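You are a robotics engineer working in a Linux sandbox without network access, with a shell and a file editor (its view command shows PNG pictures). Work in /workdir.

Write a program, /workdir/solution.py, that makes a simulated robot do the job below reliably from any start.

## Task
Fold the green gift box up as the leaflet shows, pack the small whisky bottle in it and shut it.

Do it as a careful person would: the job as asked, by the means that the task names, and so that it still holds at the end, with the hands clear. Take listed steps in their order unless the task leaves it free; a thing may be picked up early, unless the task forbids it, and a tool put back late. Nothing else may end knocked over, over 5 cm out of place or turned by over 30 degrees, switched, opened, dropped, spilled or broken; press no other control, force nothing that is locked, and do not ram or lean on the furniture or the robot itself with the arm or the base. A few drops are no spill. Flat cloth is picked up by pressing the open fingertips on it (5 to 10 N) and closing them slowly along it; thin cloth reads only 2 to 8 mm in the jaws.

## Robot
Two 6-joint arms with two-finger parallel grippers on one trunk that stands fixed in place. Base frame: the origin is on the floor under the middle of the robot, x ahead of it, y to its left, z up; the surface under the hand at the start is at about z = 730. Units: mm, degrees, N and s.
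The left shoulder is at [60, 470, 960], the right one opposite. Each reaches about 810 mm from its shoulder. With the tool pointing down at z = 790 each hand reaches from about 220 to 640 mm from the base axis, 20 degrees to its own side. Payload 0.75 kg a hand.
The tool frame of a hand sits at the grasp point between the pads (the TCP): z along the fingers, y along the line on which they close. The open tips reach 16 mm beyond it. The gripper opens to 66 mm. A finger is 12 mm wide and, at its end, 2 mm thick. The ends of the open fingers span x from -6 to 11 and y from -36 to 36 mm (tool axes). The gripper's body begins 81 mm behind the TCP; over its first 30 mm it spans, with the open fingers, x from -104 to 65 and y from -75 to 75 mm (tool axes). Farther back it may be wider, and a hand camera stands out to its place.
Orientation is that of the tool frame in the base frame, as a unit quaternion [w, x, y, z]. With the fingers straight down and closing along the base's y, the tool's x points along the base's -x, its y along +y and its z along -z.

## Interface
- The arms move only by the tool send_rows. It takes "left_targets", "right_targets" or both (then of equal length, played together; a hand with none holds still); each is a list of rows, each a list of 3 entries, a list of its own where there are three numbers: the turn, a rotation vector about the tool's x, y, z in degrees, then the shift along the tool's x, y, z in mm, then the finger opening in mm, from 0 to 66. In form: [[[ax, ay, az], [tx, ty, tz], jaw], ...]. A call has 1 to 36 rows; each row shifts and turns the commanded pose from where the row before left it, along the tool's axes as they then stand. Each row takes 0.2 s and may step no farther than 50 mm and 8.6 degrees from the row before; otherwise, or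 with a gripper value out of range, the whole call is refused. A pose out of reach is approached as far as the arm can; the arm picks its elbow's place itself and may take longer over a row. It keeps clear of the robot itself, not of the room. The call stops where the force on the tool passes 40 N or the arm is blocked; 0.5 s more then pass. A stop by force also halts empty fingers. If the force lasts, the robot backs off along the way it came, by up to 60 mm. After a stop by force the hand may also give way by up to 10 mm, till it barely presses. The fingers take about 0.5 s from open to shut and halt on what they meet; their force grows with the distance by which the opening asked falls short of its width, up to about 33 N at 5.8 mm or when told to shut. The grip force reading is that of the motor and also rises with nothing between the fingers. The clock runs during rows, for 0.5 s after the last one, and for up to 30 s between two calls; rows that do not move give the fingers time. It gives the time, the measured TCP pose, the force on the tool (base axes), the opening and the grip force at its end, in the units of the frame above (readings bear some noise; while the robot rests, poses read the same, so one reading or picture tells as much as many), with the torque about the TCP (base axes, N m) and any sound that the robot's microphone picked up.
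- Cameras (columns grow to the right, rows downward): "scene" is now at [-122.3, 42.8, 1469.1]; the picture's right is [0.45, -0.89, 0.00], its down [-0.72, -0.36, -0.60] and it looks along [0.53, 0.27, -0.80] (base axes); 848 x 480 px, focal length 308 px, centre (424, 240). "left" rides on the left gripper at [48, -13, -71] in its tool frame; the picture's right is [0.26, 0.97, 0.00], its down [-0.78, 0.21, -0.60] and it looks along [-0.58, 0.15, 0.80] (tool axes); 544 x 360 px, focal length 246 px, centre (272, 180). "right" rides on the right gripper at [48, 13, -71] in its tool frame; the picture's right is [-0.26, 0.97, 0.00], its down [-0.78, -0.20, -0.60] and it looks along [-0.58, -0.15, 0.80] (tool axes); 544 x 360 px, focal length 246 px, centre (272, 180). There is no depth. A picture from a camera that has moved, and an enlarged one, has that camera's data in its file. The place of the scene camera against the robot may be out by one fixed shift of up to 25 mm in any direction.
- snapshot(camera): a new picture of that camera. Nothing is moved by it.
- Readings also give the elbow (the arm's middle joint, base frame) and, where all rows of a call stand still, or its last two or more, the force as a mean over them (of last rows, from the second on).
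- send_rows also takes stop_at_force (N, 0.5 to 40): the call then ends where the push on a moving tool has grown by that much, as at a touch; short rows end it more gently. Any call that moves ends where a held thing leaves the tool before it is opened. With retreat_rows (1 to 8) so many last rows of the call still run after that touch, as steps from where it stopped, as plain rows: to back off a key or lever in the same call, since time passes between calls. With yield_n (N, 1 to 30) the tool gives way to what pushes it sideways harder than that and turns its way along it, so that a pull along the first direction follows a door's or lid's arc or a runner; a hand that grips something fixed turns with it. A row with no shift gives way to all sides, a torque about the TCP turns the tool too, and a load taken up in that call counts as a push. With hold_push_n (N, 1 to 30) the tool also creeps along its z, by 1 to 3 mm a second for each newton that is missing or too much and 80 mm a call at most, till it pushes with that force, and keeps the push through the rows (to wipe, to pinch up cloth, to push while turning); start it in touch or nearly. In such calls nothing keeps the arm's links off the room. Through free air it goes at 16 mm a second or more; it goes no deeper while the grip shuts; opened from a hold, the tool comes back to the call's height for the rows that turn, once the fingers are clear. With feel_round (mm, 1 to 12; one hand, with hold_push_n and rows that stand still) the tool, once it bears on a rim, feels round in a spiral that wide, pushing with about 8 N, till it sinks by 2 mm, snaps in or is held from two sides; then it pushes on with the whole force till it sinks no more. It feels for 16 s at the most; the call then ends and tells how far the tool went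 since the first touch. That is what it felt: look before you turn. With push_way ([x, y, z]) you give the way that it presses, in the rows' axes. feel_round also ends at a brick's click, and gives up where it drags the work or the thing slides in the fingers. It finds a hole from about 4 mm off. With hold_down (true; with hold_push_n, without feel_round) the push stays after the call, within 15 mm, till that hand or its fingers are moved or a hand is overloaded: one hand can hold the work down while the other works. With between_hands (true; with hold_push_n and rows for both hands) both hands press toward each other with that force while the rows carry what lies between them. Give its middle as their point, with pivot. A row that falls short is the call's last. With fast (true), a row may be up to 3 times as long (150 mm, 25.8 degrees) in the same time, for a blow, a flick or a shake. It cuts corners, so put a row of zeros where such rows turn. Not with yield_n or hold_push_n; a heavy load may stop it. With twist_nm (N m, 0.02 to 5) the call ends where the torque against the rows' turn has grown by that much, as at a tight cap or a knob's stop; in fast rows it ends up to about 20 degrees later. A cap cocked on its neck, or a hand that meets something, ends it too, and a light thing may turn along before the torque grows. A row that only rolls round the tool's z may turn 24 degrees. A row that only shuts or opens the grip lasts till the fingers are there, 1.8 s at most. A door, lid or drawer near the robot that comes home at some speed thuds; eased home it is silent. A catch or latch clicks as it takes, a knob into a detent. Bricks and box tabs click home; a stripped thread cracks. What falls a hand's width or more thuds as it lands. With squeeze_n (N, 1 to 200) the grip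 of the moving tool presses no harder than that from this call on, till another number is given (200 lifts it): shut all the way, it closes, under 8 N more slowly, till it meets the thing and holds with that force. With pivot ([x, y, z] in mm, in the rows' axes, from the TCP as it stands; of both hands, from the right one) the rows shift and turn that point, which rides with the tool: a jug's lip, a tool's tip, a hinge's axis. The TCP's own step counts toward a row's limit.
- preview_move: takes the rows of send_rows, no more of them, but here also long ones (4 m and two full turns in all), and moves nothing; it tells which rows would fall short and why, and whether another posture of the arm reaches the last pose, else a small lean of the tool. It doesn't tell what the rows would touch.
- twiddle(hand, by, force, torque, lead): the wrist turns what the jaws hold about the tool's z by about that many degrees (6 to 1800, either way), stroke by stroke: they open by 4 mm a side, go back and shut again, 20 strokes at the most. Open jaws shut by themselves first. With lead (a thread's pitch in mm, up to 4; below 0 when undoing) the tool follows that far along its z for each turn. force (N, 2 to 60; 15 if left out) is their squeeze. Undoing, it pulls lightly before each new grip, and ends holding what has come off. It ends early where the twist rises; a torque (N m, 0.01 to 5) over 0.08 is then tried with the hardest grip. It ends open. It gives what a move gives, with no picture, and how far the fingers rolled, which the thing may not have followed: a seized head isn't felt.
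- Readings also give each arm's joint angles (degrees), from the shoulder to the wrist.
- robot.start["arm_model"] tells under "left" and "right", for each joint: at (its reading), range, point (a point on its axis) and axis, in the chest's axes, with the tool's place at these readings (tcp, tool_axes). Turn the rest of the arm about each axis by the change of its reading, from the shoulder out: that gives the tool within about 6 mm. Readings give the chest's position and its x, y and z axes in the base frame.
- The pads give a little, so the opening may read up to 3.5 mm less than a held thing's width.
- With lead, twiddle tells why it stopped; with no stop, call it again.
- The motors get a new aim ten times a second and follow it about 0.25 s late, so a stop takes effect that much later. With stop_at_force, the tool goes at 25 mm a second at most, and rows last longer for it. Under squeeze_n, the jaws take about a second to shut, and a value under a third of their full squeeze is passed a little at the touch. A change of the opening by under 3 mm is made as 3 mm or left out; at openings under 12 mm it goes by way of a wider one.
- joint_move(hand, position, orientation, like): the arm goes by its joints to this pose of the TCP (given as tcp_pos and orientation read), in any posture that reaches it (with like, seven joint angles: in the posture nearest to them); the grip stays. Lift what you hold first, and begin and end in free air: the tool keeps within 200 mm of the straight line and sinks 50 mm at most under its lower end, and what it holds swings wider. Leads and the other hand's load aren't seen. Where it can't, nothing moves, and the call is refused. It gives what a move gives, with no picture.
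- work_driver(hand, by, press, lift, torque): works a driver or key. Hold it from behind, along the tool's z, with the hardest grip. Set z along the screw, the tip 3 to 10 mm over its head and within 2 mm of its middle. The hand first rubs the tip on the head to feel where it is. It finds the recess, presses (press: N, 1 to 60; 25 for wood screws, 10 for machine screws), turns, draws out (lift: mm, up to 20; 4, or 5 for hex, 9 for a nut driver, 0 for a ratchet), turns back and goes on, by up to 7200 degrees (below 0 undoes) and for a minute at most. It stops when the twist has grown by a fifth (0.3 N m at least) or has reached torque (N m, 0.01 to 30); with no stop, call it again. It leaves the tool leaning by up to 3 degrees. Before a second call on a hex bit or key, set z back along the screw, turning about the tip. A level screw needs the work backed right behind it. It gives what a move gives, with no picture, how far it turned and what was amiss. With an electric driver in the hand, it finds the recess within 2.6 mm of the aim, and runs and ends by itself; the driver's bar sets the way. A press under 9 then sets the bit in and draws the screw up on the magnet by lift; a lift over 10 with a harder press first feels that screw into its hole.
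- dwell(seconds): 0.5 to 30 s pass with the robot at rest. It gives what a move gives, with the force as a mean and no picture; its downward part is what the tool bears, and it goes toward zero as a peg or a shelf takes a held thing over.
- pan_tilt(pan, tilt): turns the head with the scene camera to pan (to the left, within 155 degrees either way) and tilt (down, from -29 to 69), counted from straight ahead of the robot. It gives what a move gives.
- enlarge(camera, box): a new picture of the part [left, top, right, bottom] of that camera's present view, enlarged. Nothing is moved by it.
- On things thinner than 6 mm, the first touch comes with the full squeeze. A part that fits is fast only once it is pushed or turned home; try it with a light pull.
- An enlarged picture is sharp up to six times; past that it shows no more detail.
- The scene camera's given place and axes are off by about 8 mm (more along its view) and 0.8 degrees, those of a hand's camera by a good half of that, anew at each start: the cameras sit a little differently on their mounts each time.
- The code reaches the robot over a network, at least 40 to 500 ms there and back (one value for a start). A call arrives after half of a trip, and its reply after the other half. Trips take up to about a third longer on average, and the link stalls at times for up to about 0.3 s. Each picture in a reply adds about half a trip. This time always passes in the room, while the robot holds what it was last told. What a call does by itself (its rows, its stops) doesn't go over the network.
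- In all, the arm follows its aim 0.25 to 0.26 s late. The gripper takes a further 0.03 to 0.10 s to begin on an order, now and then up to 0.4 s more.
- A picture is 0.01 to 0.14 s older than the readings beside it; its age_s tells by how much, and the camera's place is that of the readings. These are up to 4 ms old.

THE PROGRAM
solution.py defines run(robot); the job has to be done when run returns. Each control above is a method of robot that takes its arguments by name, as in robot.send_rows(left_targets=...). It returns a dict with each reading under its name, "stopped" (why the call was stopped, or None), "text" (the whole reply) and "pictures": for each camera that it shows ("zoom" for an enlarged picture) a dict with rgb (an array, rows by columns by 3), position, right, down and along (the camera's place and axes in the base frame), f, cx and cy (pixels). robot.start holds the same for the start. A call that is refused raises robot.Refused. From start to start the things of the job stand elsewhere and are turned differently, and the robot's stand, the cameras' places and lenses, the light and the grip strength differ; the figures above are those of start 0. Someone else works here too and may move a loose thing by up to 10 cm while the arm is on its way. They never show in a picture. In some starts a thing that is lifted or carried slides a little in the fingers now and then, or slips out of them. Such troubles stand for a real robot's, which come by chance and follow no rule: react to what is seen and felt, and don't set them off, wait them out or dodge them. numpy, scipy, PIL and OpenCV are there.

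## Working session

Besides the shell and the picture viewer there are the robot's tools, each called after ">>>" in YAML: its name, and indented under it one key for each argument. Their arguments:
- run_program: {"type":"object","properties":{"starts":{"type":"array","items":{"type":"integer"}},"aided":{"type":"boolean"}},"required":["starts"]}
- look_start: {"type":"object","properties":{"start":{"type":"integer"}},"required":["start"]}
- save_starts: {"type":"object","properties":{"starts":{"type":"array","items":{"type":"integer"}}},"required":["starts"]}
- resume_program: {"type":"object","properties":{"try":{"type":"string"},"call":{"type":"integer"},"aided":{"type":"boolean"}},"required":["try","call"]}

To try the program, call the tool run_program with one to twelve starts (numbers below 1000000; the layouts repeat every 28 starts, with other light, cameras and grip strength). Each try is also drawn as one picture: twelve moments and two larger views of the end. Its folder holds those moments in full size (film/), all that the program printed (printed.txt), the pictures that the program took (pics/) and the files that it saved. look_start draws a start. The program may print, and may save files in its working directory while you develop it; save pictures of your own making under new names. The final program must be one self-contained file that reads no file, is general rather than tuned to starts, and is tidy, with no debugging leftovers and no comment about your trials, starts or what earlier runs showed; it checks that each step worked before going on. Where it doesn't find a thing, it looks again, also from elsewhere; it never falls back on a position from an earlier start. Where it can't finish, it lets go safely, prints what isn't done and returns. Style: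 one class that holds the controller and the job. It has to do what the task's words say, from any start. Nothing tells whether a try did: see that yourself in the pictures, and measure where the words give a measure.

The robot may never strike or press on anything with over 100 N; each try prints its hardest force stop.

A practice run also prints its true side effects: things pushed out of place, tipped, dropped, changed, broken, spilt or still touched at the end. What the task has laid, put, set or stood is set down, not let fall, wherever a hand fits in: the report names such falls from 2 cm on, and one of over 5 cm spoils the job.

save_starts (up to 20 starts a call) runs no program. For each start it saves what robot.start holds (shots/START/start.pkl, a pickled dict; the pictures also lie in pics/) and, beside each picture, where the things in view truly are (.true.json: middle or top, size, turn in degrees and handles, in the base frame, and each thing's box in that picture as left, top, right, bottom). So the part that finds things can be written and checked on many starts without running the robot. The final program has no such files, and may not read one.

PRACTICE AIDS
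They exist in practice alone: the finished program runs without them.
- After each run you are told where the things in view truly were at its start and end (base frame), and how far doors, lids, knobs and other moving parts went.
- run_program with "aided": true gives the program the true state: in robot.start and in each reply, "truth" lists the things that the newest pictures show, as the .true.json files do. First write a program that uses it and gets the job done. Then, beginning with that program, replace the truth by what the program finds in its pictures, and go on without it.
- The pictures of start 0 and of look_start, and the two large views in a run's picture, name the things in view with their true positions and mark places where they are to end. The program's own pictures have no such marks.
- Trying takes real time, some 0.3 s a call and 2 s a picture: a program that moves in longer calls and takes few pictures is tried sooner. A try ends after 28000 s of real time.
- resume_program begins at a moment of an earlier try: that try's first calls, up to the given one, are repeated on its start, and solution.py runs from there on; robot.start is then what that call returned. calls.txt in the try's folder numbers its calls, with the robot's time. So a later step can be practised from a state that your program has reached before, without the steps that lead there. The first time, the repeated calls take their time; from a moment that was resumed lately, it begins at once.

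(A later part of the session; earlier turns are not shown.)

>>> run_program:
  starts: [56,57,58,59,60,61,62,63,64,65,66,67]

```text
start 56: the program ran to its end; ended at 981 s after 442 calls; force stops 0; side effects: none; picture: runs/065_start56/film.png
truly, at the start (base frame, mm): green gift box middle [355.0, -67.0, 731.0], turned -60.0 degrees; small whisky bottle middle [421.0, 194.0, 796.0], turned 76.0 degrees; green gift box inside top [359.0, -65.0, 732.0], turned -60.0 degrees; green gift box left inner wall middle [282.0, 62.0, 731.0], turned to 0.0 degrees (shut 90.0, open 0.0); green gift box left back ear middle [367.0, 55.0, 731.0], turned to 0.0 degrees (shut 90.0, open 0.0); green gift box left wall top middle [293.0, 42.0, 731.0], turned to 0.0 degrees (shut 90.0, open 0.0); green gift box left outer wall middle [305.0, 22.0, 731.0], turned to -0.0 degrees (shut 90.0, open 0.0); green gift box left lid wing middle [438.0, 81.0, 731.0], turned to 0.0 degrees (shut 90.0, open 0.0); green gift box right front ear middle [344.0, -188.0, 731.0], turned to -0.0 degrees (shut 90.0, open 0.0); green gift box front wall middle [293.0, -102.0, 731.0], turned to 0.0 degrees (shut 90.0, open 0.0); green gift box right outer wall middle [406.0, -155.0, 731.0], turned to -0.0 degrees (shut 90.0, open 0.0); green gift box left front ear middle [245.0, -15.0, 731.0], turned to -0.0 degrees (shut 90.0, open 0.0); green gift box right wall top middle [418.0, -175.0, 731.0], turned to 0.0 degrees (shut 90.0, open 0.0); green gift box right inner wall middle [429.0, -195.0, 731.0], turned to 0.0 degrees (shut 90.0, open 0.0); green gift box back wall middle [418.0, -31.0, 731.0], turned to -0.0 degrees (shut 90.0, open 0.0); brass finial middle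 [313.0, 380.0, 743.0], turned 90.0 degrees
truly, at the end (base frame, mm): green gift box middle [372.0, 14.0, 731.0], turned -94.0 degrees; green gift box inside top [376.0, 13.0, 732.0], turned -94.0 degrees; green gift box left wall top middle [378.0, 92.0, 773.0], turned to 88.2 degrees (shut 90.0, open 0.0); brass finial middle [313.0, 380.0, 743.0], turned 90.0 degrees; end post middle [496.0, 355.0, 753.0], turned 90.0 degrees; green gift box left outer wall middle [378.0, 94.0, 752.0], turned to 89.3 degrees (shut 90.0, open 0.0); green gift box right wall top middle [367.0, -65.0, 773.0], turned to 89.5 degrees (shut 90.0, open 0.0); green gift box left lid wing middle [375.0, 86.0, 756.0], turned to 90.5 degrees (shut 90.0, open 0.0); green gift box left inner wall middle [377.0, 89.0, 753.0], turned to 90.8 degrees (shut 90.0, open 0.0); green gift box right outer wall middle [367.0, -67.0, 752.0], turned to 89.3 degrees (shut 90.0, open 0.0); green gift box right inner wall middle [367.0, -62.0, 753.0], turned to 89.5 degrees (shut 90.0, open 0.0); green gift box right lid wing middle [366.0, -58.0, 756.0], turned to 90.7 degrees (shut 90.0, open 0.0); brass finial middle [313.0, 450.0, 743.0], turned 90.0 degrees; end post middle [496.0, 435.0, 753.0], turned 90.0 degrees; green gift box lid middle [373.0, 14.0, 771.0], turned to 91.0 degrees (shut 90.0, open 0.0); green gift box front wall middle [321.0, 17.0, 752.0], turned to 89.2 degrees (shut 90.0, open 0.0)
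truly, parts that move: green gift box left inner wall turns from 90 (shut) to 0 (open) degrees: 0 at the start, 0 to 106.8 on the way, 90.8 at the end; green gift box left back ear turns from 90 (shut) to 0 (open) degrees: 0 at the start, -81.4 to 162.4 on the way, 89.4 at the end; green gift box left wall top turns from 90 (shut) to 0 (open) degrees: 0 at the start, -0.5 to 102.7 on the way, 88.2 at the end; green gift box left outer wall turns from 90 (shut) to 0 (open) degrees: -0 at the start, -0.2 to 90.2 on the way, 89.3 at the end; green gift box left lid wing turns from 90 (shut) to 0 (open) degrees: 0 at the start, 0 to 172 on the way, 90.5 at the end; green gift box right front ear turns from 90 (shut) to 0 (open) degrees: -0 at the start, -74.8 to 159.9 on the way, 89.4 at the end; green gift box front wall turns from 90 (shut) to 0 (open) degrees: 0 at the start, 0 to 162.9 on the way, 89.2 at the end; green gift box right outer wall turns from 90 (shut) to 0 (open) degrees: -0 at the start, -1.2 to 89.9 on the way, 89.3 at the end
The box is folded, packed and shut.

start 57: the program ran to its end; ended at 882 s after 427 calls; force stops 0; side effects: none; picture: runs/065_start57/film.png
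truly, at the start (base frame, mm): green gift box middle [388.0, -128.0, 731.0], turned -101.0 degrees; small whisky bottle middle [384.0, 184.0, 796.0], turned 12.0 degrees; green gift box inside top [392.0, -128.0, 732.0], turned -101.0 degrees; green gift box right outer wall middle [367.0, -228.0, 731.0], turned to -0.0 degrees (shut 90.0, open 0.0); green gift box right wall top middle [363.0, -250.0, 731.0], turned to 0.0 degrees (shut 90.0, open 0.0); green gift box right front ear middle [299.0, -212.0, 731.0], turned to -0.0 degrees (shut 90.0, open 0.0); green gift box right inner wall middle [358.0, -273.0, 731.0], turned to 0.0 degrees (shut 90.0, open 0.0); green gift box right back ear middle [437.0, -240.0, 731.0], turned to 0.0 degrees (shut 90.0, open 0.0); green gift box left front ear middle [339.0, -16.0, 731.0], turned to -0.0 degrees (shut 90.0, open 0.0); green gift box left inner wall middle [417.0, 17.0, 731.0], turned to 0.0 degrees (shut 90.0, open 0.0); green gift box front wall middle [317.0, -113.0, 731.0], turned to 0.0 degrees (shut 90.0, open 0.0); green gift box left wall top middle [413.0, -5.0, 731.0], turned to 0.0 degrees (shut 90.0, open 0.0); green gift box back wall middle [458.0, -142.0, 731.0], turned to -0.0 degrees (shut 90.0, open 0.0); green gift box left outer wall middle [408.0, -28.0, 731.0], turned to -0.0 degrees (shut 90.0, open 0.0); green gift box right lid wing middle [513.0, -242.0, 731.0], turned to 0.0 degrees (shut 90.0, open 0.0); green gift box lid middle [528.0, -156.0, 731.0], turned to -0.0 degrees (shut 90.0, open 0.0)
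truly, at the end (base frame, mm): green gift box middle [381.0, 12.0, 731.0], turned -94.0 degrees; green gift box inside top [385.0, 12.0, 732.0], turned -94.0 degrees; end post middle [446.0, 355.0, 753.0], turned 90.0 degrees; green gift box left wall top middle [387.0, 91.0, 773.0], turned to 88.2 degrees (shut 90.0, open 0.0); green gift box left outer wall middle [387.0, 93.0, 752.0], turned to 89.3 degrees (shut 90.0, open 0.0); green gift box right wall top middle [376.0, -66.0, 773.0], turned to 90.5 degrees (shut 90.0, open 0.0); green gift box left lid wing middle [384.0, 85.0, 757.0], turned to 90.5 degrees (shut 90.0, open 0.0); green gift box left inner wall middle [386.0, 88.0, 753.0], turned to 90.8 degrees (shut 90.0, open 0.0); brass finial middle [263.0, 380.0, 743.0], turned 90.0 degrees; green gift box right outer wall middle [376.0, -68.0, 752.0], turned to 89.3 degrees (shut 90.0, open 0.0); end post middle [446.0, 435.0, 753.0], turned 90.0 degrees; green gift box right lid wing middle [374.0, -59.0, 757.0], turned to 91.8 degrees (shut 90.0, open 0.0); green gift box right inner wall middle [376.0, -63.0, 753.0], turned to 88.5 degrees (shut 90.0, open 0.0); green gift box lid middle [381.0, 12.0, 772.0], turned to 89.9 degrees (shut 90.0, open 0.0); brass finial middle [263.0, 450.0, 743.0], turned 90.0 degrees; green gift box tuck flap middle [332.0, 16.0, 752.0], turned to 89.5 degrees (shut 90.0, open 0.0)
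truly, parts that move: green gift box right outer wall turns from 90 (shut) to 0 (open) degrees: -0 at the start, -0 to 90.4 on the way, 89.3 at the end; green gift box right wall top turns from 90 (shut) to 0 (open) degrees: 0 at the start, -1.2 to 101.1 on the way, 90.5 at the end; green gift box right front ear turns from 90 (shut) to 0 (open) degrees: -0 at the start, -70.9 to 160 on the way, 89.4 at the end; green gift box right inner wall turns from 90 (shut) to 0 (open) degrees: 0 at the start, -1 to 107.6 on the way, 88.5 at the end; green gift box right back ear turns from 90 (shut) to 0 (open) degrees: 0 at the start, -73.7 to 160.9 on the way, 89.4 at the end; green gift box left front ear turns from 90 (shut) to 0 (open) degrees: -0 at the start, -70.9 to 160.8 on the way, 89.4 at the end; green gift box left inner wall turns from 90 (shut) to 0 (open) degrees: 0 at the start, 0 to 108.5 on the way, 90.8 at the end; green gift box front wall turns from 90 (shut) to 0 (open) degrees: 0 at the start, 0 to 162.2 on the way, 89 at the end
The box is folded, packed and shut.

start 58: the program ran to its end; ended at 956 s after 431 calls; force stops 0; side effects: none; picture: runs/065_start58/film.png
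truly, at the start (base frame, mm): green gift box middle [421.0, -174.0, 731.0], turned -109.0 degrees; small whisky bottle middle [451.0, 124.0, 796.0], turned 140.0 degrees; green gift box inside top [424.0, -175.0, 732.0], turned -109.0 degrees; green gift box right inner wall middle [373.0, -314.0, 731.0], turned to 0.0 degrees (shut 90.0, open 0.0); green gift box right wall top middle [380.0, -293.0, 731.0], turned to 0.0 degrees (shut 90.0, open 0.0); green gift box right outer wall middle [388.0, -270.0, 731.0], turned to -0.0 degrees (shut 90.0, open 0.0); green gift box right front ear middle [322.0, -246.0, 731.0], turned to -0.0 degrees (shut 90.0, open 0.0); green gift box right back ear middle [455.0, -291.0, 731.0], turned to 0.0 degrees (shut 90.0, open 0.0); green gift box left front ear middle [387.0, -57.0, 731.0], turned to -0.0 degrees (shut 90.0, open 0.0); green gift box left inner wall middle [469.0, -34.0, 731.0], turned to 0.0 degrees (shut 90.0, open 0.0); green gift box front wall middle [353.0, -151.0, 731.0], turned to 0.0 degrees (shut 90.0, open 0.0); green gift box left wall top middle [461.0, -56.0, 731.0], turned to 0.0 degrees (shut 90.0, open 0.0); green gift box back wall middle [489.0, -197.0, 731.0], turned to -0.0 degrees (shut 90.0, open 0.0); green gift box left outer wall middle [454.0, -78.0, 731.0], turned to -0.0 degrees (shut 90.0, open 0.0); green gift box right lid wing middle [530.0, -304.0, 731.0], turned to 0.0 degrees (shut 90.0, open 0.0); brass finial middle [313.0, 330.0, 743.0], turned 90.0 degrees
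truly, at the end (base frame, mm): green gift box middle [378.0, -3.0, 731.0], turned -91.0 degrees; green gift box inside top [382.0, -3.0, 732.0], turned -91.0 degrees; brass finial middle [313.0, 330.0, 743.0], turned 90.0 degrees; end post middle [496.0, 305.0, 753.0], turned 90.0 degrees; green gift box right wall top middle [377.0, -82.0, 773.0], turned to 87.7 degrees (shut 90.0, open 0.0); green gift box left wall top middle [379.0, 76.0, 773.0], turned to 87.8 degrees (shut 90.0, open 0.0); brass finial middle [313.0, 400.0, 743.0], turned 90.0 degrees; green gift box right outer wall middle [377.0, -84.0, 752.0], turned to 89.3 degrees (shut 90.0, open 0.0); green gift box right lid wing middle [375.0, -75.0, 757.0], turned to 90.7 degrees (shut 90.0, open 0.0); green gift box right inner wall middle [377.0, -79.0, 753.0], turned to 91.3 degrees (shut 90.0, open 0.0); end post middle [496.0, 385.0, 753.0], turned 90.0 degrees; green gift box left outer wall middle [379.0, 78.0, 752.0], turned to 89.3 degrees (shut 90.0, open 0.0); green gift box left lid wing middle [376.0, 69.0, 757.0], turned to 92.2 degrees (shut 90.0, open 0.0); green gift box left inner wall middle [379.0, 73.0, 753.0], turned to 91.2 degrees (shut 90.0, open 0.0); green gift box lid middle [378.0, -3.0, 772.0], turned to 90.0 degrees (shut 90.0, open 0.0); green gift box tuck flap middle [328.0, -2.0, 752.0], turned to 89.4 degrees (shut 90.0, open 0.0)
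truly, parts that move: green gift box right inner wall turns from 90 (shut) to 0 (open) degrees: 0 at the start, -0.6 to 108.6 on the way, 91.3 at the end; green gift box right wall top turns from 90 (shut) to 0 (open) degrees: 0 at the start, -0.7 to 100.5 on the way, 87.7 at the end; green gift box right outer wall turns from 90 (shut) to 0 (open) degrees: -0 at the start, -1.1 to 89.7 on the way, 89.3 at the end; green gift box right front ear turns from 90 (shut) to 0 (open) degrees: -0 at the start, -76.5 to 160.4 on the way, 89.4 at the end; green gift box right back ear turns from 90 (shut) to 0 (open) degrees: 0 at the start, -77 to 160.3 on the way, 89.4 at the end; green gift box left front ear turns from 90 (shut) to 0 (open) degrees: -0 at the start, -76.5 to 154.7 on the way, 89.4 at the end; green gift box left inner wall turns from 90 (shut) to 0 (open) degrees: 0 at the start, 0 to 108.8 on the way, 91.2 at the end; green gift box front wall turns from 90 (shut) to 0 (open) degrees: 0 at the start, 0 to 163.5 on the way, 89.1 at the end
The box is folded, packed and shut.

start 59: the program ran to its end; ended at 1177 s after 505 calls; force stops 0; side effects: none; picture: runs/065_start59/film.png
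truly, at the start (base frame, mm): green gift box middle [417.0, -8.0, 731.0], turned 163.0 degrees; small whisky bottle middle [400.0, 302.0, 796.0], turned 77.0 degrees; green gift box inside top [416.0, -11.0, 732.0], turned 163.0 degrees; green gift box right lid wing middle [292.0, -122.0, 731.0], turned to 0.0 degrees (shut 90.0, open 0.0); green gift box right back ear middle [301.0, -47.0, 731.0], turned to 0.0 degrees (shut 90.0, open 0.0); green gift box lid middle [377.0, -145.0, 731.0], turned to -0.0 degrees (shut 90.0, open 0.0); green gift box back wall middle [397.0, -77.0, 731.0], turned to -0.0 degrees (shut 90.0, open 0.0); green gift box tuck flap middle [357.0, -209.0, 731.0], turned to -0.0 degrees (shut 90.0, open 0.0); green gift box right outer wall middle [319.0, 21.0, 731.0], turned to -0.0 degrees (shut 90.0, open 0.0); green gift box right wall top middle [297.0, 28.0, 731.0], turned to 0.0 degrees (shut 90.0, open 0.0); green gift box right front ear middle [341.0, 88.0, 731.0], turned to -0.0 degrees (shut 90.0, open 0.0); green gift box right inner wall middle [275.0, 34.0, 731.0], turned to 0.0 degrees (shut 90.0, open 0.0); green gift box left lid wing middle [460.0, -172.0, 731.0], turned to 0.0 degrees (shut 90.0, open 0.0); green gift box left back ear middle [493.0, -103.0, 731.0], turned to 0.0 degrees (shut 90.0, open 0.0); green gift box front wall middle [438.0, 61.0, 731.0], turned to 0.0 degrees (shut 90.0, open 0.0); green gift box left outer wall middle [515.0, -37.0, 731.0], turned to -0.0 degrees (shut 90.0, open 0.0)
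truly, at the end (base frame, mm): green gift box inside top [371.0, 4.0, 732.0], turned -89.0 degrees; green gift box left wall top middle [366.0, 83.0, 773.0], turned to 88.8 degrees (shut 90.0, open 0.0); green gift box right wall top middle [368.0, -75.0, 773.0], turned to 87.9 degrees (shut 90.0, open 0.0); green gift box left outer wall middle [366.0, 85.0, 752.0], turned to 89.3 degrees (shut 90.0, open 0.0); green gift box left inner wall middle [366.0, 80.0, 753.0], turned to 90.2 degrees (shut 90.0, open 0.0); green gift box left lid wing middle [365.0, 76.0, 756.0], turned to 92.4 degrees (shut 90.0, open 0.0); folded red t-shirt middle [452.0, -414.0, 759.0], turned -89.0 degrees; green gift box right outer wall middle [368.0, -77.0, 752.0], turned to 89.3 degrees (shut 90.0, open 0.0); green gift box right inner wall middle [368.0, -72.0, 753.0], turned to 91.1 degrees (shut 90.0, open 0.0); green gift box right lid wing middle [367.0, -69.0, 756.0], turned to 90.0 degrees (shut 90.0, open 0.0); folded red t-shirt middle [469.0, -409.0, 739.0], turned -91.0 degrees; green gift box lid middle [368.0, 4.0, 771.0], turned to 91.5 degrees (shut 90.0, open 0.0); end post middle [496.0, 455.0, 753.0], turned 90.0 degrees; brass finial middle [313.0, 480.0, 743.0], turned 90.0 degrees; green gift box front wall middle [316.0, 3.0, 752.0], turned to 89.3 degrees (shut 90.0, open 0.0); green gift box tuck flap middle [318.0, 3.0, 751.0], turned to 87.8 degrees (shut 90.0, open 0.0)
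truly, parts that move: green gift box right lid wing turns from 90 (shut) to 0 (open) degrees: 0 at the start, -1.4 to 169.9 on the way, 90 at the end; green gift box right back ear turns from 90 (shut) to 0 (open) degrees: 0 at the start, -62.6 to 159.8 on the way, 89.4 at the end; green gift box lid turns from 90 (shut) to 0 (open) degrees: -0 at the start, -70.5 to 91.5 on the way, 91.5 at the end; green gift box back wall turns from 90 (shut) to 0 (open) degrees: -0 at the start, -0.1 to 163.5 on the way, 90.9 at the end; green gift box tuck flap turns from 90 (shut) to 0 (open) degrees: -0 at the start, -0 to 110.5 on the way, 87.8 at the end; green gift box right outer wall turns from 90 (shut) to 0 (open) degrees: -0 at the start, -1.1 to 90.3 on the way, 89.3 at the end; green gift box right wall top turns from 90 (shut) to 0 (open) degrees: 0 at the start, -1.7 to 100.3 on the way, 87.9 at the end; green gift box right front ear turns from 90 (shut) to 0 (open) degrees: -0 at the start, -72.4 to 159.5 on the way, 89.4 at the end
The box is folded, packed and shut.

start 60: the program ran to its end; ended at 878 s after 427 calls; force stops 0; side effects: none; picture: runs/065_start60/film.png
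truly, at the start (base frame, mm): green gift box middle [329.0, -105.0, 731.0], turned -72.0 degrees; small whisky bottle middle [407.0, 124.0, 796.0], turned -108.0 degrees; green gift box inside top [333.0, -104.0, 732.0], turned -72.0 degrees; green gift box right outer wall middle [361.0, -202.0, 731.0], turned to -0.0 degrees (shut 90.0, open 0.0); green gift box right wall top middle [369.0, -224.0, 731.0], turned to 0.0 degrees (shut 90.0, open 0.0); green gift box right inner wall middle [376.0, -245.0, 731.0], turned to 0.0 degrees (shut 90.0, open 0.0); green gift box right front ear middle [294.0, -222.0, 731.0], turned to -0.0 degrees (shut 90.0, open 0.0); green gift box right back ear middle [428.0, -178.0, 731.0], turned to 0.0 degrees (shut 90.0, open 0.0); green gift box front wall middle [261.0, -127.0, 731.0], turned to 0.0 degrees (shut 90.0, open 0.0); green gift box back wall middle [398.0, -82.0, 731.0], turned to -0.0 degrees (shut 90.0, open 0.0); green gift box left inner wall middle [283.0, 36.0, 731.0], turned to 0.0 degrees (shut 90.0, open 0.0); green gift box right lid wing middle [495.0, -142.0, 731.0], turned to 0.0 degrees (shut 90.0, open 0.0); green gift box left wall top middle [290.0, 14.0, 731.0], turned to 0.0 degrees (shut 90.0, open 0.0); green gift box left outer wall middle [297.0, -8.0, 731.0], turned to -0.0 degrees (shut 90.0, open 0.0); green gift box left back ear middle [365.0, 12.0, 731.0], turned to 0.0 degrees (shut 90.0, open 0.0); green gift box left front ear middle [231.0, -32.0, 731.0], turned to -0.0 degrees (shut 90.0, open 0.0)
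truly, at the end (base frame, mm): green gift box middle [386.0, 0.0, 731.0], turned -93.0 degrees; green gift box inside top [390.0, 0.0, 732.0], turned -93.0 degrees; end post middle [446.0, 305.0, 753.0], turned 90.0 degrees; end post middle [446.0, 385.0, 753.0], turned 90.0 degrees; brass finial middle [263.0, 330.0, 743.0], turned 90.0 degrees; green gift box right wall top middle [382.0, -78.0, 773.0], turned to 89.0 degrees (shut 90.0, open 0.0); green gift box left wall top middle [389.0, 79.0, 773.0], turned to 88.7 degrees (shut 90.0, open 0.0); green gift box right outer wall middle [382.0, -81.0, 752.0], turned to 89.3 degrees (shut 90.0, open 0.0); green gift box left outer wall middle [390.0, 81.0, 752.0], turned to 89.3 degrees (shut 90.0, open 0.0); green gift box right lid wing middle [381.0, -72.0, 756.0], turned to 89.7 degrees (shut 90.0, open 0.0); green gift box right inner wall middle [382.0, -75.0, 753.0], turned to 90.0 degrees (shut 90.0, open 0.0); green gift box left lid wing middle [388.0, 73.0, 756.0], turned to 89.3 degrees (shut 90.0, open 0.0); green gift box left inner wall middle [389.0, 76.0, 753.0], turned to 90.3 degrees (shut 90.0, open 0.0); brass finial middle [263.0, 400.0, 743.0], turned 90.0 degrees; green gift box lid middle [386.0, 0.0, 771.0], turned to 91.5 degrees (shut 90.0, open 0.0); green gift box front wall middle [335.0, 3.0, 752.0], turned to 89.4 degrees (shut 90.0, open 0.0)
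truly, parts that move: green gift box right outer wall turns from 90 (shut) to 0 (open) degrees: -0 at the start, -1 to 90.6 on the way, 89.3 at the end; green gift box right wall top turns from 90 (shut) to 0 (open) degrees: 0 at the start, -1.5 to 102.7 on the way, 89 at the end; green gift box right inner wall turns from 90 (shut) to 0 (open) degrees: 0 at the start, -1.3 to 107.7 on the way, 90 at the end; green gift box right front ear turns from 90 (shut) to 0 (open) degrees: -0 at the start, -72.1 to 162.3 on the way, 89.4 at the end; green gift box right back ear turns from 90 (shut) to 0 (open) degrees: 0 at the start, -79.3 to 162.9 on the way, 89.4 at the end; green gift box front wall turns from 90 (shut) to 0 (open) degrees: 0 at the start, 0 to 161.8 on the way, 89.4 at the end; green gift box back wall turns from 90 (shut) to 0 (open) degrees: -0 at the start, -0 to 167.2 on the way, 90.9 at the end; green gift box left inner wall turns from 90 (shut) to 0 (open) degrees: 0 at the start, 0 to 107.1 on the way, 90.3 at the end
The box is folded, packed and shut.

start 61: the program ran to its end; ended at 974 s after 438 calls; force stops 0; side effects: none; picture: runs/065_start61/film.png
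truly, at the start (base frame, mm): green gift box middle [358.0, -151.0, 731.0], turned -101.0 degrees; small whisky bottle middle [374.0, 157.0, 796.0], turned 89.0 degrees; green gift box inside top [362.0, -152.0, 732.0], turned -101.0 degrees; green gift box right back ear middle [409.0, -262.0, 731.0], turned to 0.0 degrees (shut 90.0, open 0.0); green gift box right wall top middle [335.0, -274.0, 731.0], turned to 0.0 degrees (shut 90.0, open 0.0); green gift box right inner wall middle [331.0, -296.0, 731.0], turned to 0.0 degrees (shut 90.0, open 0.0); green gift box right outer wall middle [339.0, -251.0, 731.0], turned to -0.0 degrees (shut 90.0, open 0.0); green gift box right lid wing middle [485.0, -264.0, 731.0], turned to 0.0 degrees (shut 90.0, open 0.0); green gift box right front ear middle [271.0, -236.0, 731.0], turned to -0.0 degrees (shut 90.0, open 0.0); green gift box back wall middle [429.0, -164.0, 731.0], turned to -0.0 degrees (shut 90.0, open 0.0); green gift box lid middle [499.0, -178.0, 731.0], turned to -0.0 degrees (shut 90.0, open 0.0); green gift box front wall middle [288.0, -138.0, 731.0], turned to 0.0 degrees (shut 90.0, open 0.0); folded red t-shirt middle [402.0, -514.0, 759.0], turned -89.0 degrees; green gift box left front ear middle [308.0, -40.0, 731.0], turned to -0.0 degrees (shut 90.0, open 0.0); green gift box tuck flap middle [565.0, -191.0, 731.0], turned to -0.0 degrees (shut 90.0, open 0.0); folded red t-shirt middle [419.0, -509.0, 739.0], turned -91.0 degrees
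truly, at the end (base frame, mm): green gift box inside top [389.0, 6.0, 732.0], turned -89.0 degrees; end post middle [446.0, 355.0, 753.0], turned 90.0 degrees; green gift box left wall top middle [383.0, 84.0, 773.0], turned to 88.8 degrees (shut 90.0, open 0.0); green gift box right wall top middle [387.0, -73.0, 773.0], turned to 89.4 degrees (shut 90.0, open 0.0); green gift box left outer wall middle [383.0, 86.0, 752.0], turned to 89.3 degrees (shut 90.0, open 0.0); brass finial middle [263.0, 380.0, 743.0], turned 90.0 degrees; green gift box left inner wall middle [383.0, 81.0, 753.0], turned to 90.2 degrees (shut 90.0, open 0.0); green gift box left lid wing middle [382.0, 78.0, 756.0], turned to 91.0 degrees (shut 90.0, open 0.0); green gift box right outer wall middle [387.0, -76.0, 752.0], turned to 89.3 degrees (shut 90.0, open 0.0); green gift box right inner wall middle [387.0, -70.0, 753.0], turned to 89.6 degrees (shut 90.0, open 0.0); green gift box right lid wing middle [385.0, -66.0, 756.0], turned to 92.5 degrees (shut 90.0, open 0.0); end post middle [446.0, 435.0, 753.0], turned 90.0 degrees; brass finial middle [263.0, 450.0, 743.0], turned 90.0 degrees; green gift box lid middle [385.0, 5.0, 771.0], turned to 91.1 degrees (shut 90.0, open 0.0); green gift box front wall middle [334.0, 4.0, 752.0], turned to 89.3 degrees (shut 90.0, open 0.0); green gift box tuck flap middle [336.0, 4.0, 751.0], turned to 88.3 degrees (shut 90.0, open 0.0)
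truly, parts that move: green gift box right back ear turns from 90 (shut) to 0 (open) degrees: 0 at the start, -78.6 to 161.3 on the way, 89.4 at the end; green gift box right wall top turns from 90 (shut) to 0 (open) degrees: 0 at the start, -1.1 to 102.8 on the way, 89.4 at the end; green gift box right inner wall turns from 90 (shut) to 0 (open) degrees: 0 at the start, -1 to 107.9 on the way, 89.6 at the end; green gift box right outer wall turns from 90 (shut) to 0 (open) degrees: -0 at the start, -1 to 90.5 on the way, 89.3 at the end; green gift box right lid wing turns from 90 (shut) to 0 (open) degrees: 0 at the start, 0 to 172 on the way, 92.5 at the end; green gift box right front ear turns from 90 (shut) to 0 (open) degrees: -0 at the start, -73.2 to 162 on the way, 89.4 at the end; green gift box back wall turns from 90 (shut) to 0 (open) degrees: -0 at the start, -0 to 167 on the way, 91.3 at the end; green gift box lid turns from 90 (shut) to 0 (open) degrees: -0 at the start, -69.4 to 91.1 on the way, 91.1 at the end
The box is folded, packed and shut.

start 62: the program ran to its end; ended at 1003 s after 508 calls; force stops 0; side effects: none; picture: runs/065_start62/film.png
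truly, at the start (base frame, mm): green gift box middle [323.0, -31.0, 731.0], turned 147.0 degrees; small whisky bottle middle [423.0, 132.0, 796.0], turned 98.0 degrees; green gift box inside top [321.0, -34.0, 732.0], turned 147.0 degrees; green gift box front wall middle [362.0, 29.0, 731.0], turned to 0.0 degrees (shut 90.0, open 0.0); green gift box right front ear middle [278.0, 83.0, 731.0], turned to -0.0 degrees (shut 90.0, open 0.0); green gift box left front ear middle [445.0, -27.0, 731.0], turned to -0.0 degrees (shut 90.0, open 0.0); green gift box right outer wall middle [238.0, 25.0, 731.0], turned to -0.0 degrees (shut 90.0, open 0.0); end post middle [446.0, 355.0, 753.0], turned 90.0 degrees; green gift box left back ear middle [368.0, -144.0, 731.0], turned to 0.0 degrees (shut 90.0, open 0.0); green gift box back wall middle [283.0, -91.0, 731.0], turned to -0.0 degrees (shut 90.0, open 0.0); green gift box left outer wall middle [408.0, -87.0, 731.0], turned to -0.0 degrees (shut 90.0, open 0.0); green gift box left lid wing middle [316.0, -200.0, 731.0], turned to 0.0 degrees (shut 90.0, open 0.0); green gift box lid middle [244.0, -150.0, 731.0], turned to -0.0 degrees (shut 90.0, open 0.0); green gift box left wall top middle [428.0, -99.0, 731.0], turned to -0.0 degrees (shut 90.0, open 0.0); green gift box left inner wall middle [447.0, -112.0, 731.0], turned to -0.0 degrees (shut 90.0, open 0.0); green gift box tuck flap middle [207.0, -207.0, 731.0], turned to -0.0 degrees (shut 90.0, open 0.0)
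truly, at the end (base frame, mm): green gift box middle [376.0, 12.0, 731.0], turned -93.0 degrees; green gift box inside top [380.0, 12.0, 732.0], turned -93.0 degrees; end post middle [446.0, 355.0, 753.0], turned 90.0 degrees; green gift box left wall top middle [380.0, 91.0, 773.0], turned to 88.1 degrees (shut 90.0, open 0.0); green gift box right wall top middle [372.0, -66.0, 773.0], turned to 89.4 degrees (shut 90.0, open 0.0); green gift box left outer wall middle [380.0, 93.0, 752.0], turned to 89.3 degrees (shut 90.0, open 0.0); green gift box left lid wing middle [378.0, 85.0, 756.0], turned to 90.9 degrees (shut 90.0, open 0.0); green gift box left inner wall middle [380.0, 88.0, 753.0], turned to 90.9 degrees (shut 90.0, open 0.0); brass finial middle [263.0, 380.0, 743.0], turned 90.0 degrees; green gift box right outer wall middle [372.0, -69.0, 752.0], turned to 89.3 degrees (shut 90.0, open 0.0); green gift box right inner wall middle [373.0, -63.0, 753.0], turned to 89.6 degrees (shut 90.0, open 0.0); green gift box right lid wing middle [371.0, -60.0, 756.0], turned to 90.7 degrees (shut 90.0, open 0.0); end post middle [446.0, 435.0, 753.0], turned 90.0 degrees; brass finial middle [263.0, 450.0, 743.0], turned 90.0 degrees; green gift box lid middle [376.0, 12.0, 771.0], turned to 91.0 degrees (shut 90.0, open 0.0); green gift box front wall middle [325.0, 15.0, 752.0], turned to 89.2 degrees (shut 90.0, open 0.0)
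truly, parts that move: green gift box front wall turns from 90 (shut) to 0 (open) degrees: 0 at the start, 0 to 163 on the way, 89.2 at the end; green gift box right front ear turns from 90 (shut) to 0 (open) degrees: -0 at the start, -73.2 to 159.8 on the way, 89.4 at the end; green gift box left front ear turns from 90 (shut) to 0 (open) degrees: -0 at the start, -73.2 to 162.4 on the way, 89.4 at the end; green gift box right outer wall turns from 90 (shut) to 0 (open) degrees: -0 at the start, -0 to 90.5 on the way, 89.3 at the end; green gift box left back ear turns from 90 (shut) to 0 (open) degrees: 0 at the start, -68.8 to 161 on the way, 89.4 at the end; green gift box back wall turns from 90 (shut) to 0 (open) degrees: -0 at the start, -0.1 to 165.3 on the way, 91.4 at the end; green gift box left outer wall turns from 90 (shut) to 0 (open) degrees: -0 at the start, -0.1 to 90.5 on the way, 89.3 at the end; green gift box left lid wing turns from 90 (shut) to 0 (open) degrees: 0 at the start, 0 to 172 on the way, 90.9 at the end
The box is folded, packed and shut.

start 63: the program ran to its end; ended at 1221 s after 673 calls; force stops 0; side effects: none; picture: runs/065_start63/film.png
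truly, at the start (base frame, mm): green gift box middle [394.0, -163.0, 731.0], turned -25.0 degrees; small whisky bottle middle [400.0, 105.0, 796.0], turned 4.0 degrees; green gift box inside top [395.0, -159.0, 732.0], turned -25.0 degrees; green gift box right front ear middle [455.0, -268.0, 731.0], turned to -0.0 degrees (shut 90.0, open 0.0); green gift box left lid wing middle [375.0, 6.0, 731.0], turned to 0.0 degrees (shut 90.0, open 0.0); green gift box right inner wall middle [528.0, -225.0, 731.0], turned to 0.0 degrees (shut 90.0, open 0.0); green gift box right wall top middle [507.0, -215.0, 731.0], turned to 0.0 degrees (shut 90.0, open 0.0); green gift box right outer wall middle [486.0, -205.0, 731.0], turned to -0.0 degrees (shut 90.0, open 0.0); green gift box front wall middle [364.0, -228.0, 731.0], turned to 0.0 degrees (shut 90.0, open 0.0); green gift box left back ear middle [333.0, -57.0, 731.0], turned to 0.0 degrees (shut 90.0, open 0.0); green gift box tuck flap middle [482.0, 29.0, 731.0], turned to -0.0 degrees (shut 90.0, open 0.0); green gift box lid middle [454.0, -33.0, 731.0], turned to -0.0 degrees (shut 90.0, open 0.0); brass finial middle [313.0, 280.0, 743.0], turned 90.0 degrees; end post middle [496.0, 255.0, 753.0], turned 90.0 degrees; green gift box right back ear middle [514.0, -141.0, 731.0], turned to 0.0 degrees (shut 90.0, open 0.0); green gift box back wall middle [424.0, -97.0, 731.0], turned to -0.0 degrees (shut 90.0, open 0.0)
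truly, at the end (base frame, mm): green gift box middle [394.0, -15.0, 731.0], turned -91.0 degrees; small whisky bottle middle [580.0, 75.0, 744.0], turned -4.0 degrees; green gift box inside top [398.0, -15.0, 732.0], turned -91.0 degrees; green gift box left lid wing middle [461.0, 62.0, 825.0], turned to 70.6 degrees (shut 90.0, open 0.0); green gift box tuck flap middle [491.0, -16.0, 875.0], turned to 52.1 degrees (shut 90.0, open 0.0); green gift box lid middle [471.0, -16.0, 815.0], turned to -31.4 degrees (shut 90.0, open 0.0); end post middle [496.0, 255.0, 753.0], turned 90.0 degrees; green gift box left wall top middle [395.0, 64.0, 773.0], turned to 87.9 degrees (shut 90.0, open 0.0); green gift box right lid wing middle [459.0, -87.0, 826.0], turned to 92.2 degrees (shut 90.0, open 0.0); green gift box left outer wall middle [395.0, 66.0, 752.0], turned to 89.3 degrees (shut 90.0, open 0.0); green gift box left inner wall middle [395.0, 61.0, 753.0], turned to 91.1 degrees (shut 90.0, open 0.0); green gift box right wall top middle [393.0, -94.0, 773.0], turned to 90.0 degrees (shut 90.0, open 0.0); green gift box back wall middle [445.0, -15.0, 752.0], turned to 89.7 degrees (shut 90.0, open 0.0); green gift box right outer wall middle [393.0, -96.0, 752.0], turned to 89.3 degrees (shut 90.0, open 0.0); green gift box right inner wall middle [393.0, -91.0, 753.0], turned to 89.0 degrees (shut 90.0, open 0.0); end post middle [496.0, 335.0, 753.0], turned 90.0 degrees
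truly, parts that move: green gift box right front ear turns from 90 (shut) to 0 (open) degrees: -0 at the start, -74.1 to 159.8 on the way, 89.4 at the end; green gift box left lid wing turns from 90 (shut) to 0 (open) degrees: 0 at the start, 0 to 171.5 on the way, 70.6 at the end; green gift box right inner wall turns from 90 (shut) to 0 (open) degrees: 0 at the start, -1.6 to 107.4 on the way, 89 at the end; green gift box right wall top turns from 90 (shut) to 0 (open) degrees: 0 at the start, -1.7 to 102.7 on the way, 90 at the end; green gift box right outer wall turns from 90 (shut) to 0 (open) degrees: -0 at the start, -0.1 to 90.5 on the way, 89.3 at the end; green gift box front wall turns from 90 (shut) to 0 (open) degrees: 0 at the start, 0 to 162.4 on the way, 89.6 at the end; green gift box left back ear turns from 90 (shut) to 0 (open) degrees: 0 at the start, -53.8 to 164.4 on the way, 89.4 at the end; green gift box tuck flap turns from 90 (shut) to 0 (open) degrees: -0 at the start, -0 to 105.1 on the way, 52.1 at the end
packing the bottle: the box has moved under the hand
packing the bottle: the bottle has been moved
laying the bottle by: the bottle has been moved
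laying the bottle by: the bottle has been moved
laying the bottle by: the bottle has been moved
laying the bottle by: the bottle has been moved
laying the bottle by: the bottle has been moved
laying the bottle by: the bottle has been moved
laying the bottle by: the bottle has been moved
packing the bottle: laying the bottle by did not come right
laying the bottle by: the bottle has been moved
laying the bottle by: the bottle has been moved
laying the bottle by: the bottle has been moved
laying the bottle by: the bottle has been moved
laying the bottle by: the bottle has been moved
laying the bottle by: the bottle has been moved
laying the bottle by: the bottle has been moved
packing the bottle: laying the bottle by did not come right
Stopped: packing the bottle did not come right. Not done: pack the bottle, shut the lid.

start 64: the program ran to its end; ended at 942 s after 450 calls; force stops 0; side effects: none; picture: runs/065_start64/film.png
truly, at the start (base frame, mm): green gift box middle [353.0, -3.0, 731.0], turned 168.0 degrees; small whisky bottle middle [360.0, 205.0, 796.0], turned 161.0 degrees; green gift box inside top [352.0, -6.0, 732.0], turned 168.0 degrees; end post middle [446.0, 405.0, 753.0], turned 90.0 degrees; green gift box back wall middle [338.0, -73.0, 731.0], turned to -0.0 degrees (shut 90.0, open 0.0); green gift box lid middle [323.0, -142.0, 731.0], turned to -0.0 degrees (shut 90.0, open 0.0); green gift box left back ear middle [436.0, -93.0, 731.0], turned to 0.0 degrees (shut 90.0, open 0.0); end post middle [446.0, 485.0, 753.0], turned 90.0 degrees; green gift box left lid wing middle [407.0, -163.0, 731.0], turned to 0.0 degrees (shut 90.0, open 0.0); green gift box right back ear middle [241.0, -50.0, 731.0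], turned to 0.0 degrees (shut 90.0, open 0.0); green gift box left outer wall middle [453.0, -24.0, 731.0], turned to -0.0 degrees (shut 90.0, open 0.0); green gift box right lid wing middle [237.0, -126.0, 731.0], turned to 0.0 degrees (shut 90.0, open 0.0); green gift box right outer wall middle [254.0, 19.0, 731.0], turned to -0.0 degrees (shut 90.0, open 0.0); green gift box left wall top middle [476.0, -29.0, 731.0], turned to 0.0 degrees (shut 90.0, open 0.0); green gift box tuck flap middle [308.0, -208.0, 731.0], turned to -0.0 degrees (shut 90.0, open 0.0); green gift box front wall middle [369.0, 67.0, 731.0], turned to 0.0 degrees (shut 90.0, open 0.0)
truly, at the end (base frame, mm): green gift box middle [387.0, 10.0, 731.0], turned -90.0 degrees; green gift box inside top [391.0, 10.0, 732.0], turned -90.0 degrees; green gift box left wall top middle [388.0, 89.0, 773.0], turned to 89.7 degrees (shut 90.0, open 0.0); end post middle [446.0, 405.0, 753.0], turned 90.0 degrees; green gift box right wall top middle [387.0, -69.0, 773.0], turned to 89.3 degrees (shut 90.0, open 0.0); green gift box left outer wall middle [388.0, 91.0, 752.0], turned to 89.3 degrees (shut 90.0, open 0.0); green gift box left lid wing middle [385.0, 83.0, 756.0], turned to 89.2 degrees (shut 90.0, open 0.0); green gift box left inner wall middle [388.0, 86.0, 753.0], turned to 89.3 degrees (shut 90.0, open 0.0); green gift box right outer wall middle [387.0, -71.0, 752.0], turned to 89.3 degrees (shut 90.0, open 0.0); green gift box right lid wing middle [385.0, -63.0, 756.0], turned to 90.0 degrees (shut 90.0, open 0.0); green gift box right inner wall middle [387.0, -66.0, 753.0], turned to 89.7 degrees (shut 90.0, open 0.0); folded red t-shirt middle [402.0, -464.0, 759.0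], turned -89.0 degrees; brass finial middle [263.0, 430.0, 743.0], turned 90.0 degrees; folded red t-shirt middle [419.0, -459.0, 739.0], turned -91.0 degrees; green gift box lid middle [387.0, 10.0, 771.0], turned to 90.5 degrees (shut 90.0, open 0.0); end post middle [446.0, 485.0, 753.0], turned 90.0 degrees
truly, parts that move: green gift box back wall turns from 90 (shut) to 0 (open) degrees: -0 at the start, -0.1 to 166.7 on the way, 91.5 at the end; green gift box lid turns from 90 (shut) to 0 (open) degrees: -0 at the start, -69.1 to 90.5 on the way, 90.5 at the end; green gift box left back ear turns from 90 (shut) to 0 (open) degrees: 0 at the start, -76.7 to 162.7 on the way, 89.4 at the end; green gift box left lid wing turns from 90 (shut) to 0 (open) degrees: 0 at the start, 0 to 167.8 on the way, 89.2 at the end; green gift box right back ear turns from 90 (shut) to 0 (open) degrees: 0 at the start, -76.7 to 163 on the way, 89.4 at the end; green gift box left outer wall turns from 90 (shut) to 0 (open) degrees: -0 at the start, -0.1 to 90.6 on the way, 89.3 at the end; green gift box right lid wing turns from 90 (shut) to 0 (open) degrees: 0 at the start, -1.2 to 172 on the way, 90 at the end; green gift box right outer wall turns from 90 (shut) to 0 (open) degrees: -0 at the start, -0.9 to 90.4 on the way, 89.3 at the end
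The box is folded, packed and shut.

start 65: the program ran to its end; ended at 1027 s after 483 calls; force stops 0; side effects: none; picture: runs/065_start65/film.png
truly, at the start (base frame, mm): green gift box middle [315.0, 14.0, 731.0], turned 29.0 degrees; small whisky bottle middle [399.0, 293.0, 796.0], turned 137.0 degrees; green gift box inside top [313.0, 17.0, 732.0], turned 29.0 degrees; end post middle [446.0, 455.0, 753.0], turned 90.0 degrees; end post middle [446.0, 535.0, 753.0], turned 90.0 degrees; green gift box left front ear middle [262.0, -96.0, 731.0], turned to -0.0 degrees (shut 90.0, open 0.0); green gift box left outer wall middle [226.0, -36.0, 731.0], turned to -0.0 degrees (shut 90.0, open 0.0); green gift box front wall middle [350.0, -49.0, 731.0], turned to 0.0 degrees (shut 90.0, open 0.0); green gift box left wall top middle [206.0, -47.0, 731.0], turned to -0.0 degrees (shut 90.0, open 0.0); green gift box left inner wall middle [186.0, -59.0, 731.0], turned to -0.0 degrees (shut 90.0, open 0.0); brass finial middle [263.0, 480.0, 743.0], turned 90.0 degrees; green gift box back wall middle [279.0, 77.0, 731.0], turned to -0.0 degrees (shut 90.0, open 0.0); green gift box right front ear middle [436.0, 1.0, 731.0], turned to -0.0 degrees (shut 90.0, open 0.0); green gift box right lid wing middle [320.0, 184.0, 731.0], turned to 0.0 degrees (shut 90.0, open 0.0); green gift box right outer wall middle [404.0, 64.0, 731.0], turned to -0.0 degrees (shut 90.0, open 0.0); brass finial middle [263.0, 550.0, 743.0], turned 90.0 degrees
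truly, at the end (base frame, mm): green gift box middle [383.0, 11.0, 731.0], turned -95.0 degrees; green gift box inside top [387.0, 11.0, 732.0], turned -95.0 degrees; green gift box left wall top middle [390.0, 90.0, 773.0], turned to 90.0 degrees (shut 90.0, open 0.0); folded red t-shirt middle [402.0, -414.0, 759.0], turned -89.0 degrees; green gift box left outer wall middle [390.0, 92.0, 752.0], turned to 89.3 degrees (shut 90.0, open 0.0); green gift box left lid wing middle [387.0, 84.0, 756.0], turned to 89.9 degrees (shut 90.0, open 0.0); green gift box left inner wall middle [390.0, 87.0, 753.0], turned to 89.0 degrees (shut 90.0, open 0.0); green gift box right wall top middle [377.0, -67.0, 773.0], turned to 88.7 degrees (shut 90.0, open 0.0); folded red t-shirt middle [419.0, -409.0, 739.0], turned -91.0 degrees; green gift box right outer wall middle [376.0, -69.0, 752.0], turned to 89.3 degrees (shut 90.0, open 0.0); green gift box right inner wall middle [377.0, -64.0, 753.0], turned to 90.3 degrees (shut 90.0, open 0.0); end post middle [446.0, 455.0, 753.0], turned 90.0 degrees; green gift box lid middle [383.0, 11.0, 771.0], turned to 91.0 degrees (shut 90.0, open 0.0); green gift box front wall middle [332.0, 16.0, 752.0], turned to 89.2 degrees (shut 90.0, open 0.0); green gift box tuck flap middle [334.0, 15.0, 751.0], turned to 88.3 degrees (shut 90.0, open 0.0); green gift box back wall middle [433.0, 7.0, 752.0], turned to 91.4 degrees (shut 90.0, open 0.0)
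truly, parts that move: green gift box left front ear turns from 90 (shut) to 0 (open) degrees: -0 at the start, -72.5 to 160.4 on the way, 89.4 at the end; green gift box left outer wall turns from 90 (shut) to 0 (open) degrees: -0 at the start, -0.1 to 90.6 on the way, 89.3 at the end; green gift box front wall turns from 90 (shut) to 0 (open) degrees: 0 at the start, 0 to 162.1 on the way, 89.2 at the end; green gift box left wall top turns from 90 (shut) to 0 (open) degrees: -0 at the start, -0.4 to 103.4 on the way, 90 at the end; green gift box left inner wall turns from 90 (shut) to 0 (open) degrees: -0 at the start, -0 to 108 on the way, 89 at the end; green gift box back wall turns from 90 (shut) to 0 (open) degrees: -0 at the start, -0.1 to 167.7 on the way, 91.4 at the end; green gift box right front ear turns from 90 (shut) to 0 (open) degrees: -0 at the start, -72.5 to 161.3 on the way, 89.4 at the end; green gift box right lid wing turns from 90 (shut) to 0 (open) degrees: 0 at the start, 0 to 172 on the way, 91.9 at the end
front: the finger has slid over the front wall
The box is folded, packed and shut.

start 66: the program ran to its end; ended at 1226 s after 512 calls; force stops 1, the hardest at 40 N; side effects: none; picture: runs/065_start66/film.png
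truly, at the start (base frame, mm): green gift box middle [414.0, -186.0, 731.0], turned -112.0 degrees; small whisky bottle middle [459.0, 106.0, 796.0], turned 29.0 degrees; green gift box inside top [417.0, -188.0, 732.0], turned -112.0 degrees; green gift box left front ear middle [386.0, -67.0, 731.0], turned to -0.0 degrees (shut 90.0, open 0.0); green gift box right front ear middle [311.0, -252.0, 731.0], turned to -0.0 degrees (shut 90.0, open 0.0); green gift box left inner wall middle [470.0, -49.0, 731.0], turned to 0.0 degrees (shut 90.0, open 0.0); green gift box right outer wall middle [375.0, -281.0, 731.0], turned to -0.0 degrees (shut 90.0, open 0.0); green gift box right wall top middle [366.0, -302.0, 731.0], turned to 0.0 degrees (shut 90.0, open 0.0); green gift box left wall top middle [461.0, -70.0, 731.0], turned to 0.0 degrees (shut 90.0, open 0.0); green gift box front wall middle [347.0, -159.0, 731.0], turned to 0.0 degrees (shut 90.0, open 0.0); green gift box right inner wall middle [357.0, -323.0, 731.0], turned to 0.0 degrees (shut 90.0, open 0.0); green gift box left outer wall middle [452.0, -92.0, 731.0], turned to -0.0 degrees (shut 90.0, open 0.0); green gift box right back ear middle [441.0, -305.0, 731.0], turned to 0.0 degrees (shut 90.0, open 0.0); green gift box back wall middle [480.0, -214.0, 731.0], turned to -0.0 degrees (shut 90.0, open 0.0); brass finial middle [313.0, 330.0, 743.0], turned 90.0 degrees; end post middle [496.0, 305.0, 753.0], turned 90.0 degrees
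truly, at the end (base frame, mm): green gift box inside top [395.0, 1.0, 732.0], turned -91.0 degrees; brass finial middle [313.0, 330.0, 743.0], turned 90.0 degrees; end post middle [496.0, 305.0, 753.0], turned 90.0 degrees; green gift box left wall top middle [393.0, 80.0, 773.0], turned to 88.4 degrees (shut 90.0, open 0.0); green gift box right wall top middle [389.0, -78.0, 773.0], turned to 95.9 degrees (shut 90.0, open 0.0); end post middle [496.0, 385.0, 753.0], turned 90.0 degrees; brass finial middle [313.0, 400.0, 743.0], turned 90.0 degrees; green gift box left outer wall middle [393.0, 82.0, 752.0], turned to 89.3 degrees (shut 90.0, open 0.0); green gift box right outer wall middle [389.0, -80.0, 752.0], turned to 89.4 degrees (shut 90.0, open 0.0); green gift box left inner wall middle [392.0, 77.0, 753.0], turned to 90.6 degrees (shut 90.0, open 0.0); green gift box left lid wing middle [390.0, 73.0, 756.0], turned to 92.0 degrees (shut 90.0, open 0.0); green gift box right lid wing middle [388.0, -71.0, 756.0], turned to 91.9 degrees (shut 90.0, open 0.0); green gift box right inner wall middle [389.0, -75.0, 752.0], turned to 83.1 degrees (shut 90.0, open 0.0); green gift box lid middle [391.0, 1.0, 771.0], turned to 90.9 degrees (shut 90.0, open 0.0); green gift box front wall middle [340.0, 2.0, 752.0], turned to 89.1 degrees (shut 90.0, open 0.0); green gift box tuck flap middle [342.0, 2.0, 751.0], turned to 88.5 degrees (shut 90.0, open 0.0)
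truly, parts that move: green gift box left front ear turns from 90 (shut) to 0 (open) degrees: -0 at the start, -82 to 159.9 on the way, 89.4 at the end; green gift box right front ear turns from 90 (shut) to 0 (open) degrees: -0 at the start, -82 to 165.5 on the way, 89.4 at the end; green gift box left inner wall turns from 90 (shut) to 0 (open) degrees: 0 at the start, 0 to 107 on the way, 90.6 at the end; green gift box right outer wall turns from 90 (shut) to 0 (open) degrees: -0 at the start, -18.3 to 90.6 on the way, 89.4 at the end; green gift box right wall top turns from 90 (shut) to 0 (open) degrees: 0 at the start, 0 to 103 on the way, 95.9 at the end; green gift box left wall top turns from 90 (shut) to 0 (open) degrees: 0 at the start, -0.4 to 101.3 on the way, 88.4 at the end; green gift box front wall turns from 90 (shut) to 0 (open) degrees: 0 at the start, 0 to 164.8 on the way, 89.1 at the end; green gift box right inner wall turns from 90 (shut) to 0 (open) degrees: 0 at the start, 0 to 106.7 on the way, 83.1 at the end
laying the bottle by: the bottle has been moved
right front ear and right back ear: stopped in row 2 (left hand): the force on the tool passed its limit at 40 N (the readings are from after the stop); the commanded pose is now the measured one
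The box is folded, packed and shut.

start 67: the program ran to its end; ended at 906 s after 459 calls; force stops 0; side effects: none; picture: runs/065_start67/film.png
truly, at the start (base frame, mm): green gift box middle [328.0, -4.0, 731.0], turned -115.0 degrees; small whisky bottle middle [357.0, 220.0, 796.0], turned -96.0 degrees; green gift box inside top [331.0, -5.0, 732.0], turned -115.0 degrees; end post middle [446.0, 405.0, 753.0], turned 90.0 degrees; green gift box right back ear middle [349.0, -124.0, 731.0], turned to 0.0 degrees (shut 90.0, open 0.0); green gift box left inner wall middle [391.0, 130.0, 731.0], turned to 0.0 degrees (shut 90.0, open 0.0); green gift box right outer wall middle [284.0, -96.0, 731.0], turned to -0.0 degrees (shut 90.0, open 0.0); green gift box right wall top middle [275.0, -117.0, 731.0], turned to 0.0 degrees (shut 90.0, open 0.0); green gift box right inner wall middle [265.0, -137.0, 731.0], turned to 0.0 degrees (shut 90.0, open 0.0); green gift box back wall middle [393.0, -34.0, 731.0], turned to -0.0 degrees (shut 90.0, open 0.0); green gift box left wall top middle [381.0, 110.0, 731.0], turned to 0.0 degrees (shut 90.0, open 0.0); green gift box right lid wing middle [422.0, -145.0, 731.0], turned to 0.0 degrees (shut 90.0, open 0.0); green gift box lid middle [457.0, -64.0, 731.0], turned to -0.0 degrees (shut 90.0, open 0.0); green gift box right front ear middle [222.0, -64.0, 731.0], turned to -0.0 degrees (shut 90.0, open 0.0); green gift box left outer wall middle [371.0, 89.0, 731.0], turned to -0.0 degrees (shut 90.0, open 0.0); green gift box left front ear middle [307.0, 117.0, 731.0], turned to -0.0 degrees (shut 90.0, open 0.0)
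truly, at the end (base frame, mm): green gift box inside top [390.0, 15.0, 732.0], turned -91.0 degrees; green gift box left wall top middle [387.0, 94.0, 773.0], turned to 88.0 degrees (shut 90.0, open 0.0); end post middle [446.0, 405.0, 753.0], turned 90.0 degrees; green gift box left outer wall middle [387.0, 96.0, 752.0], turned to 89.3 degrees (shut 90.0, open 0.0); green gift box right wall top middle [385.0, -64.0, 773.0], turned to 89.6 degrees (shut 90.0, open 0.0); green gift box left lid wing middle [385.0, 87.0, 756.0], turned to 89.8 degrees (shut 90.0, open 0.0); green gift box left inner wall middle [387.0, 91.0, 753.0], turned to 91.0 degrees (shut 90.0, open 0.0); green gift box right outer wall middle [385.0, -66.0, 752.0], turned to 89.3 degrees (shut 90.0, open 0.0); green gift box right lid wing middle [383.0, -58.0, 756.0], turned to 88.9 degrees (shut 90.0, open 0.0); green gift box right inner wall middle [385.0, -61.0, 753.0], turned to 89.4 degrees (shut 90.0, open 0.0); folded red t-shirt middle [402.0, -464.0, 759.0], turned -89.0 degrees; brass finial middle [263.0, 430.0, 743.0], turned 90.0 degrees; folded red t-shirt middle [419.0, -459.0, 739.0], turned -91.0 degrees; green gift box lid middle [386.0, 15.0, 771.0], turned to 91.3 degrees (shut 90.0, open 0.0); end post middle [446.0, 485.0, 753.0], turned 90.0 degrees; green gift box front wall middle [335.0, 15.0, 752.0], turned to 89.4 degrees (shut 90.0, open 0.0)
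truly, parts that move: green gift box right back ear turns from 90 (shut) to 0 (open) degrees: 0 at the start, -77.1 to 159.4 on the way, 89.4 at the end; green gift box left inner wall turns from 90 (shut) to 0 (open) degrees: 0 at the start, 0 to 108.5 on the way, 91 at the end; green gift box right outer wall turns from 90 (shut) to 0 (open) degrees: -0 at the start, -0.3 to 90.4 on the way, 89.3 at the end; green gift box right wall top turns from 90 (shut) to 0 (open) degrees: 0 at the start, -0.5 to 101.7 on the way, 89.6 at the end; green gift box right inner wall turns from 90 (shut) to 0 (open) degrees: 0 at the start, -0.4 to 108.1 on the way, 89.4 at the end; green gift box back wall turns from 90 (shut) to 0 (open) degrees: -0 at the start, -0 to 166.8 on the way, 91.1 at the end; green gift box left wall top turns from 90 (shut) to 0 (open) degrees: 0 at the start, -0.5 to 101.6 on the way, 88 at the end; green gift box right lid wing turns from 90 (shut) to 0 (open) degrees: 0 at the start, -1.1 to 172 on the way, 88.9 at the end
The box is folded, packed and shut.
```

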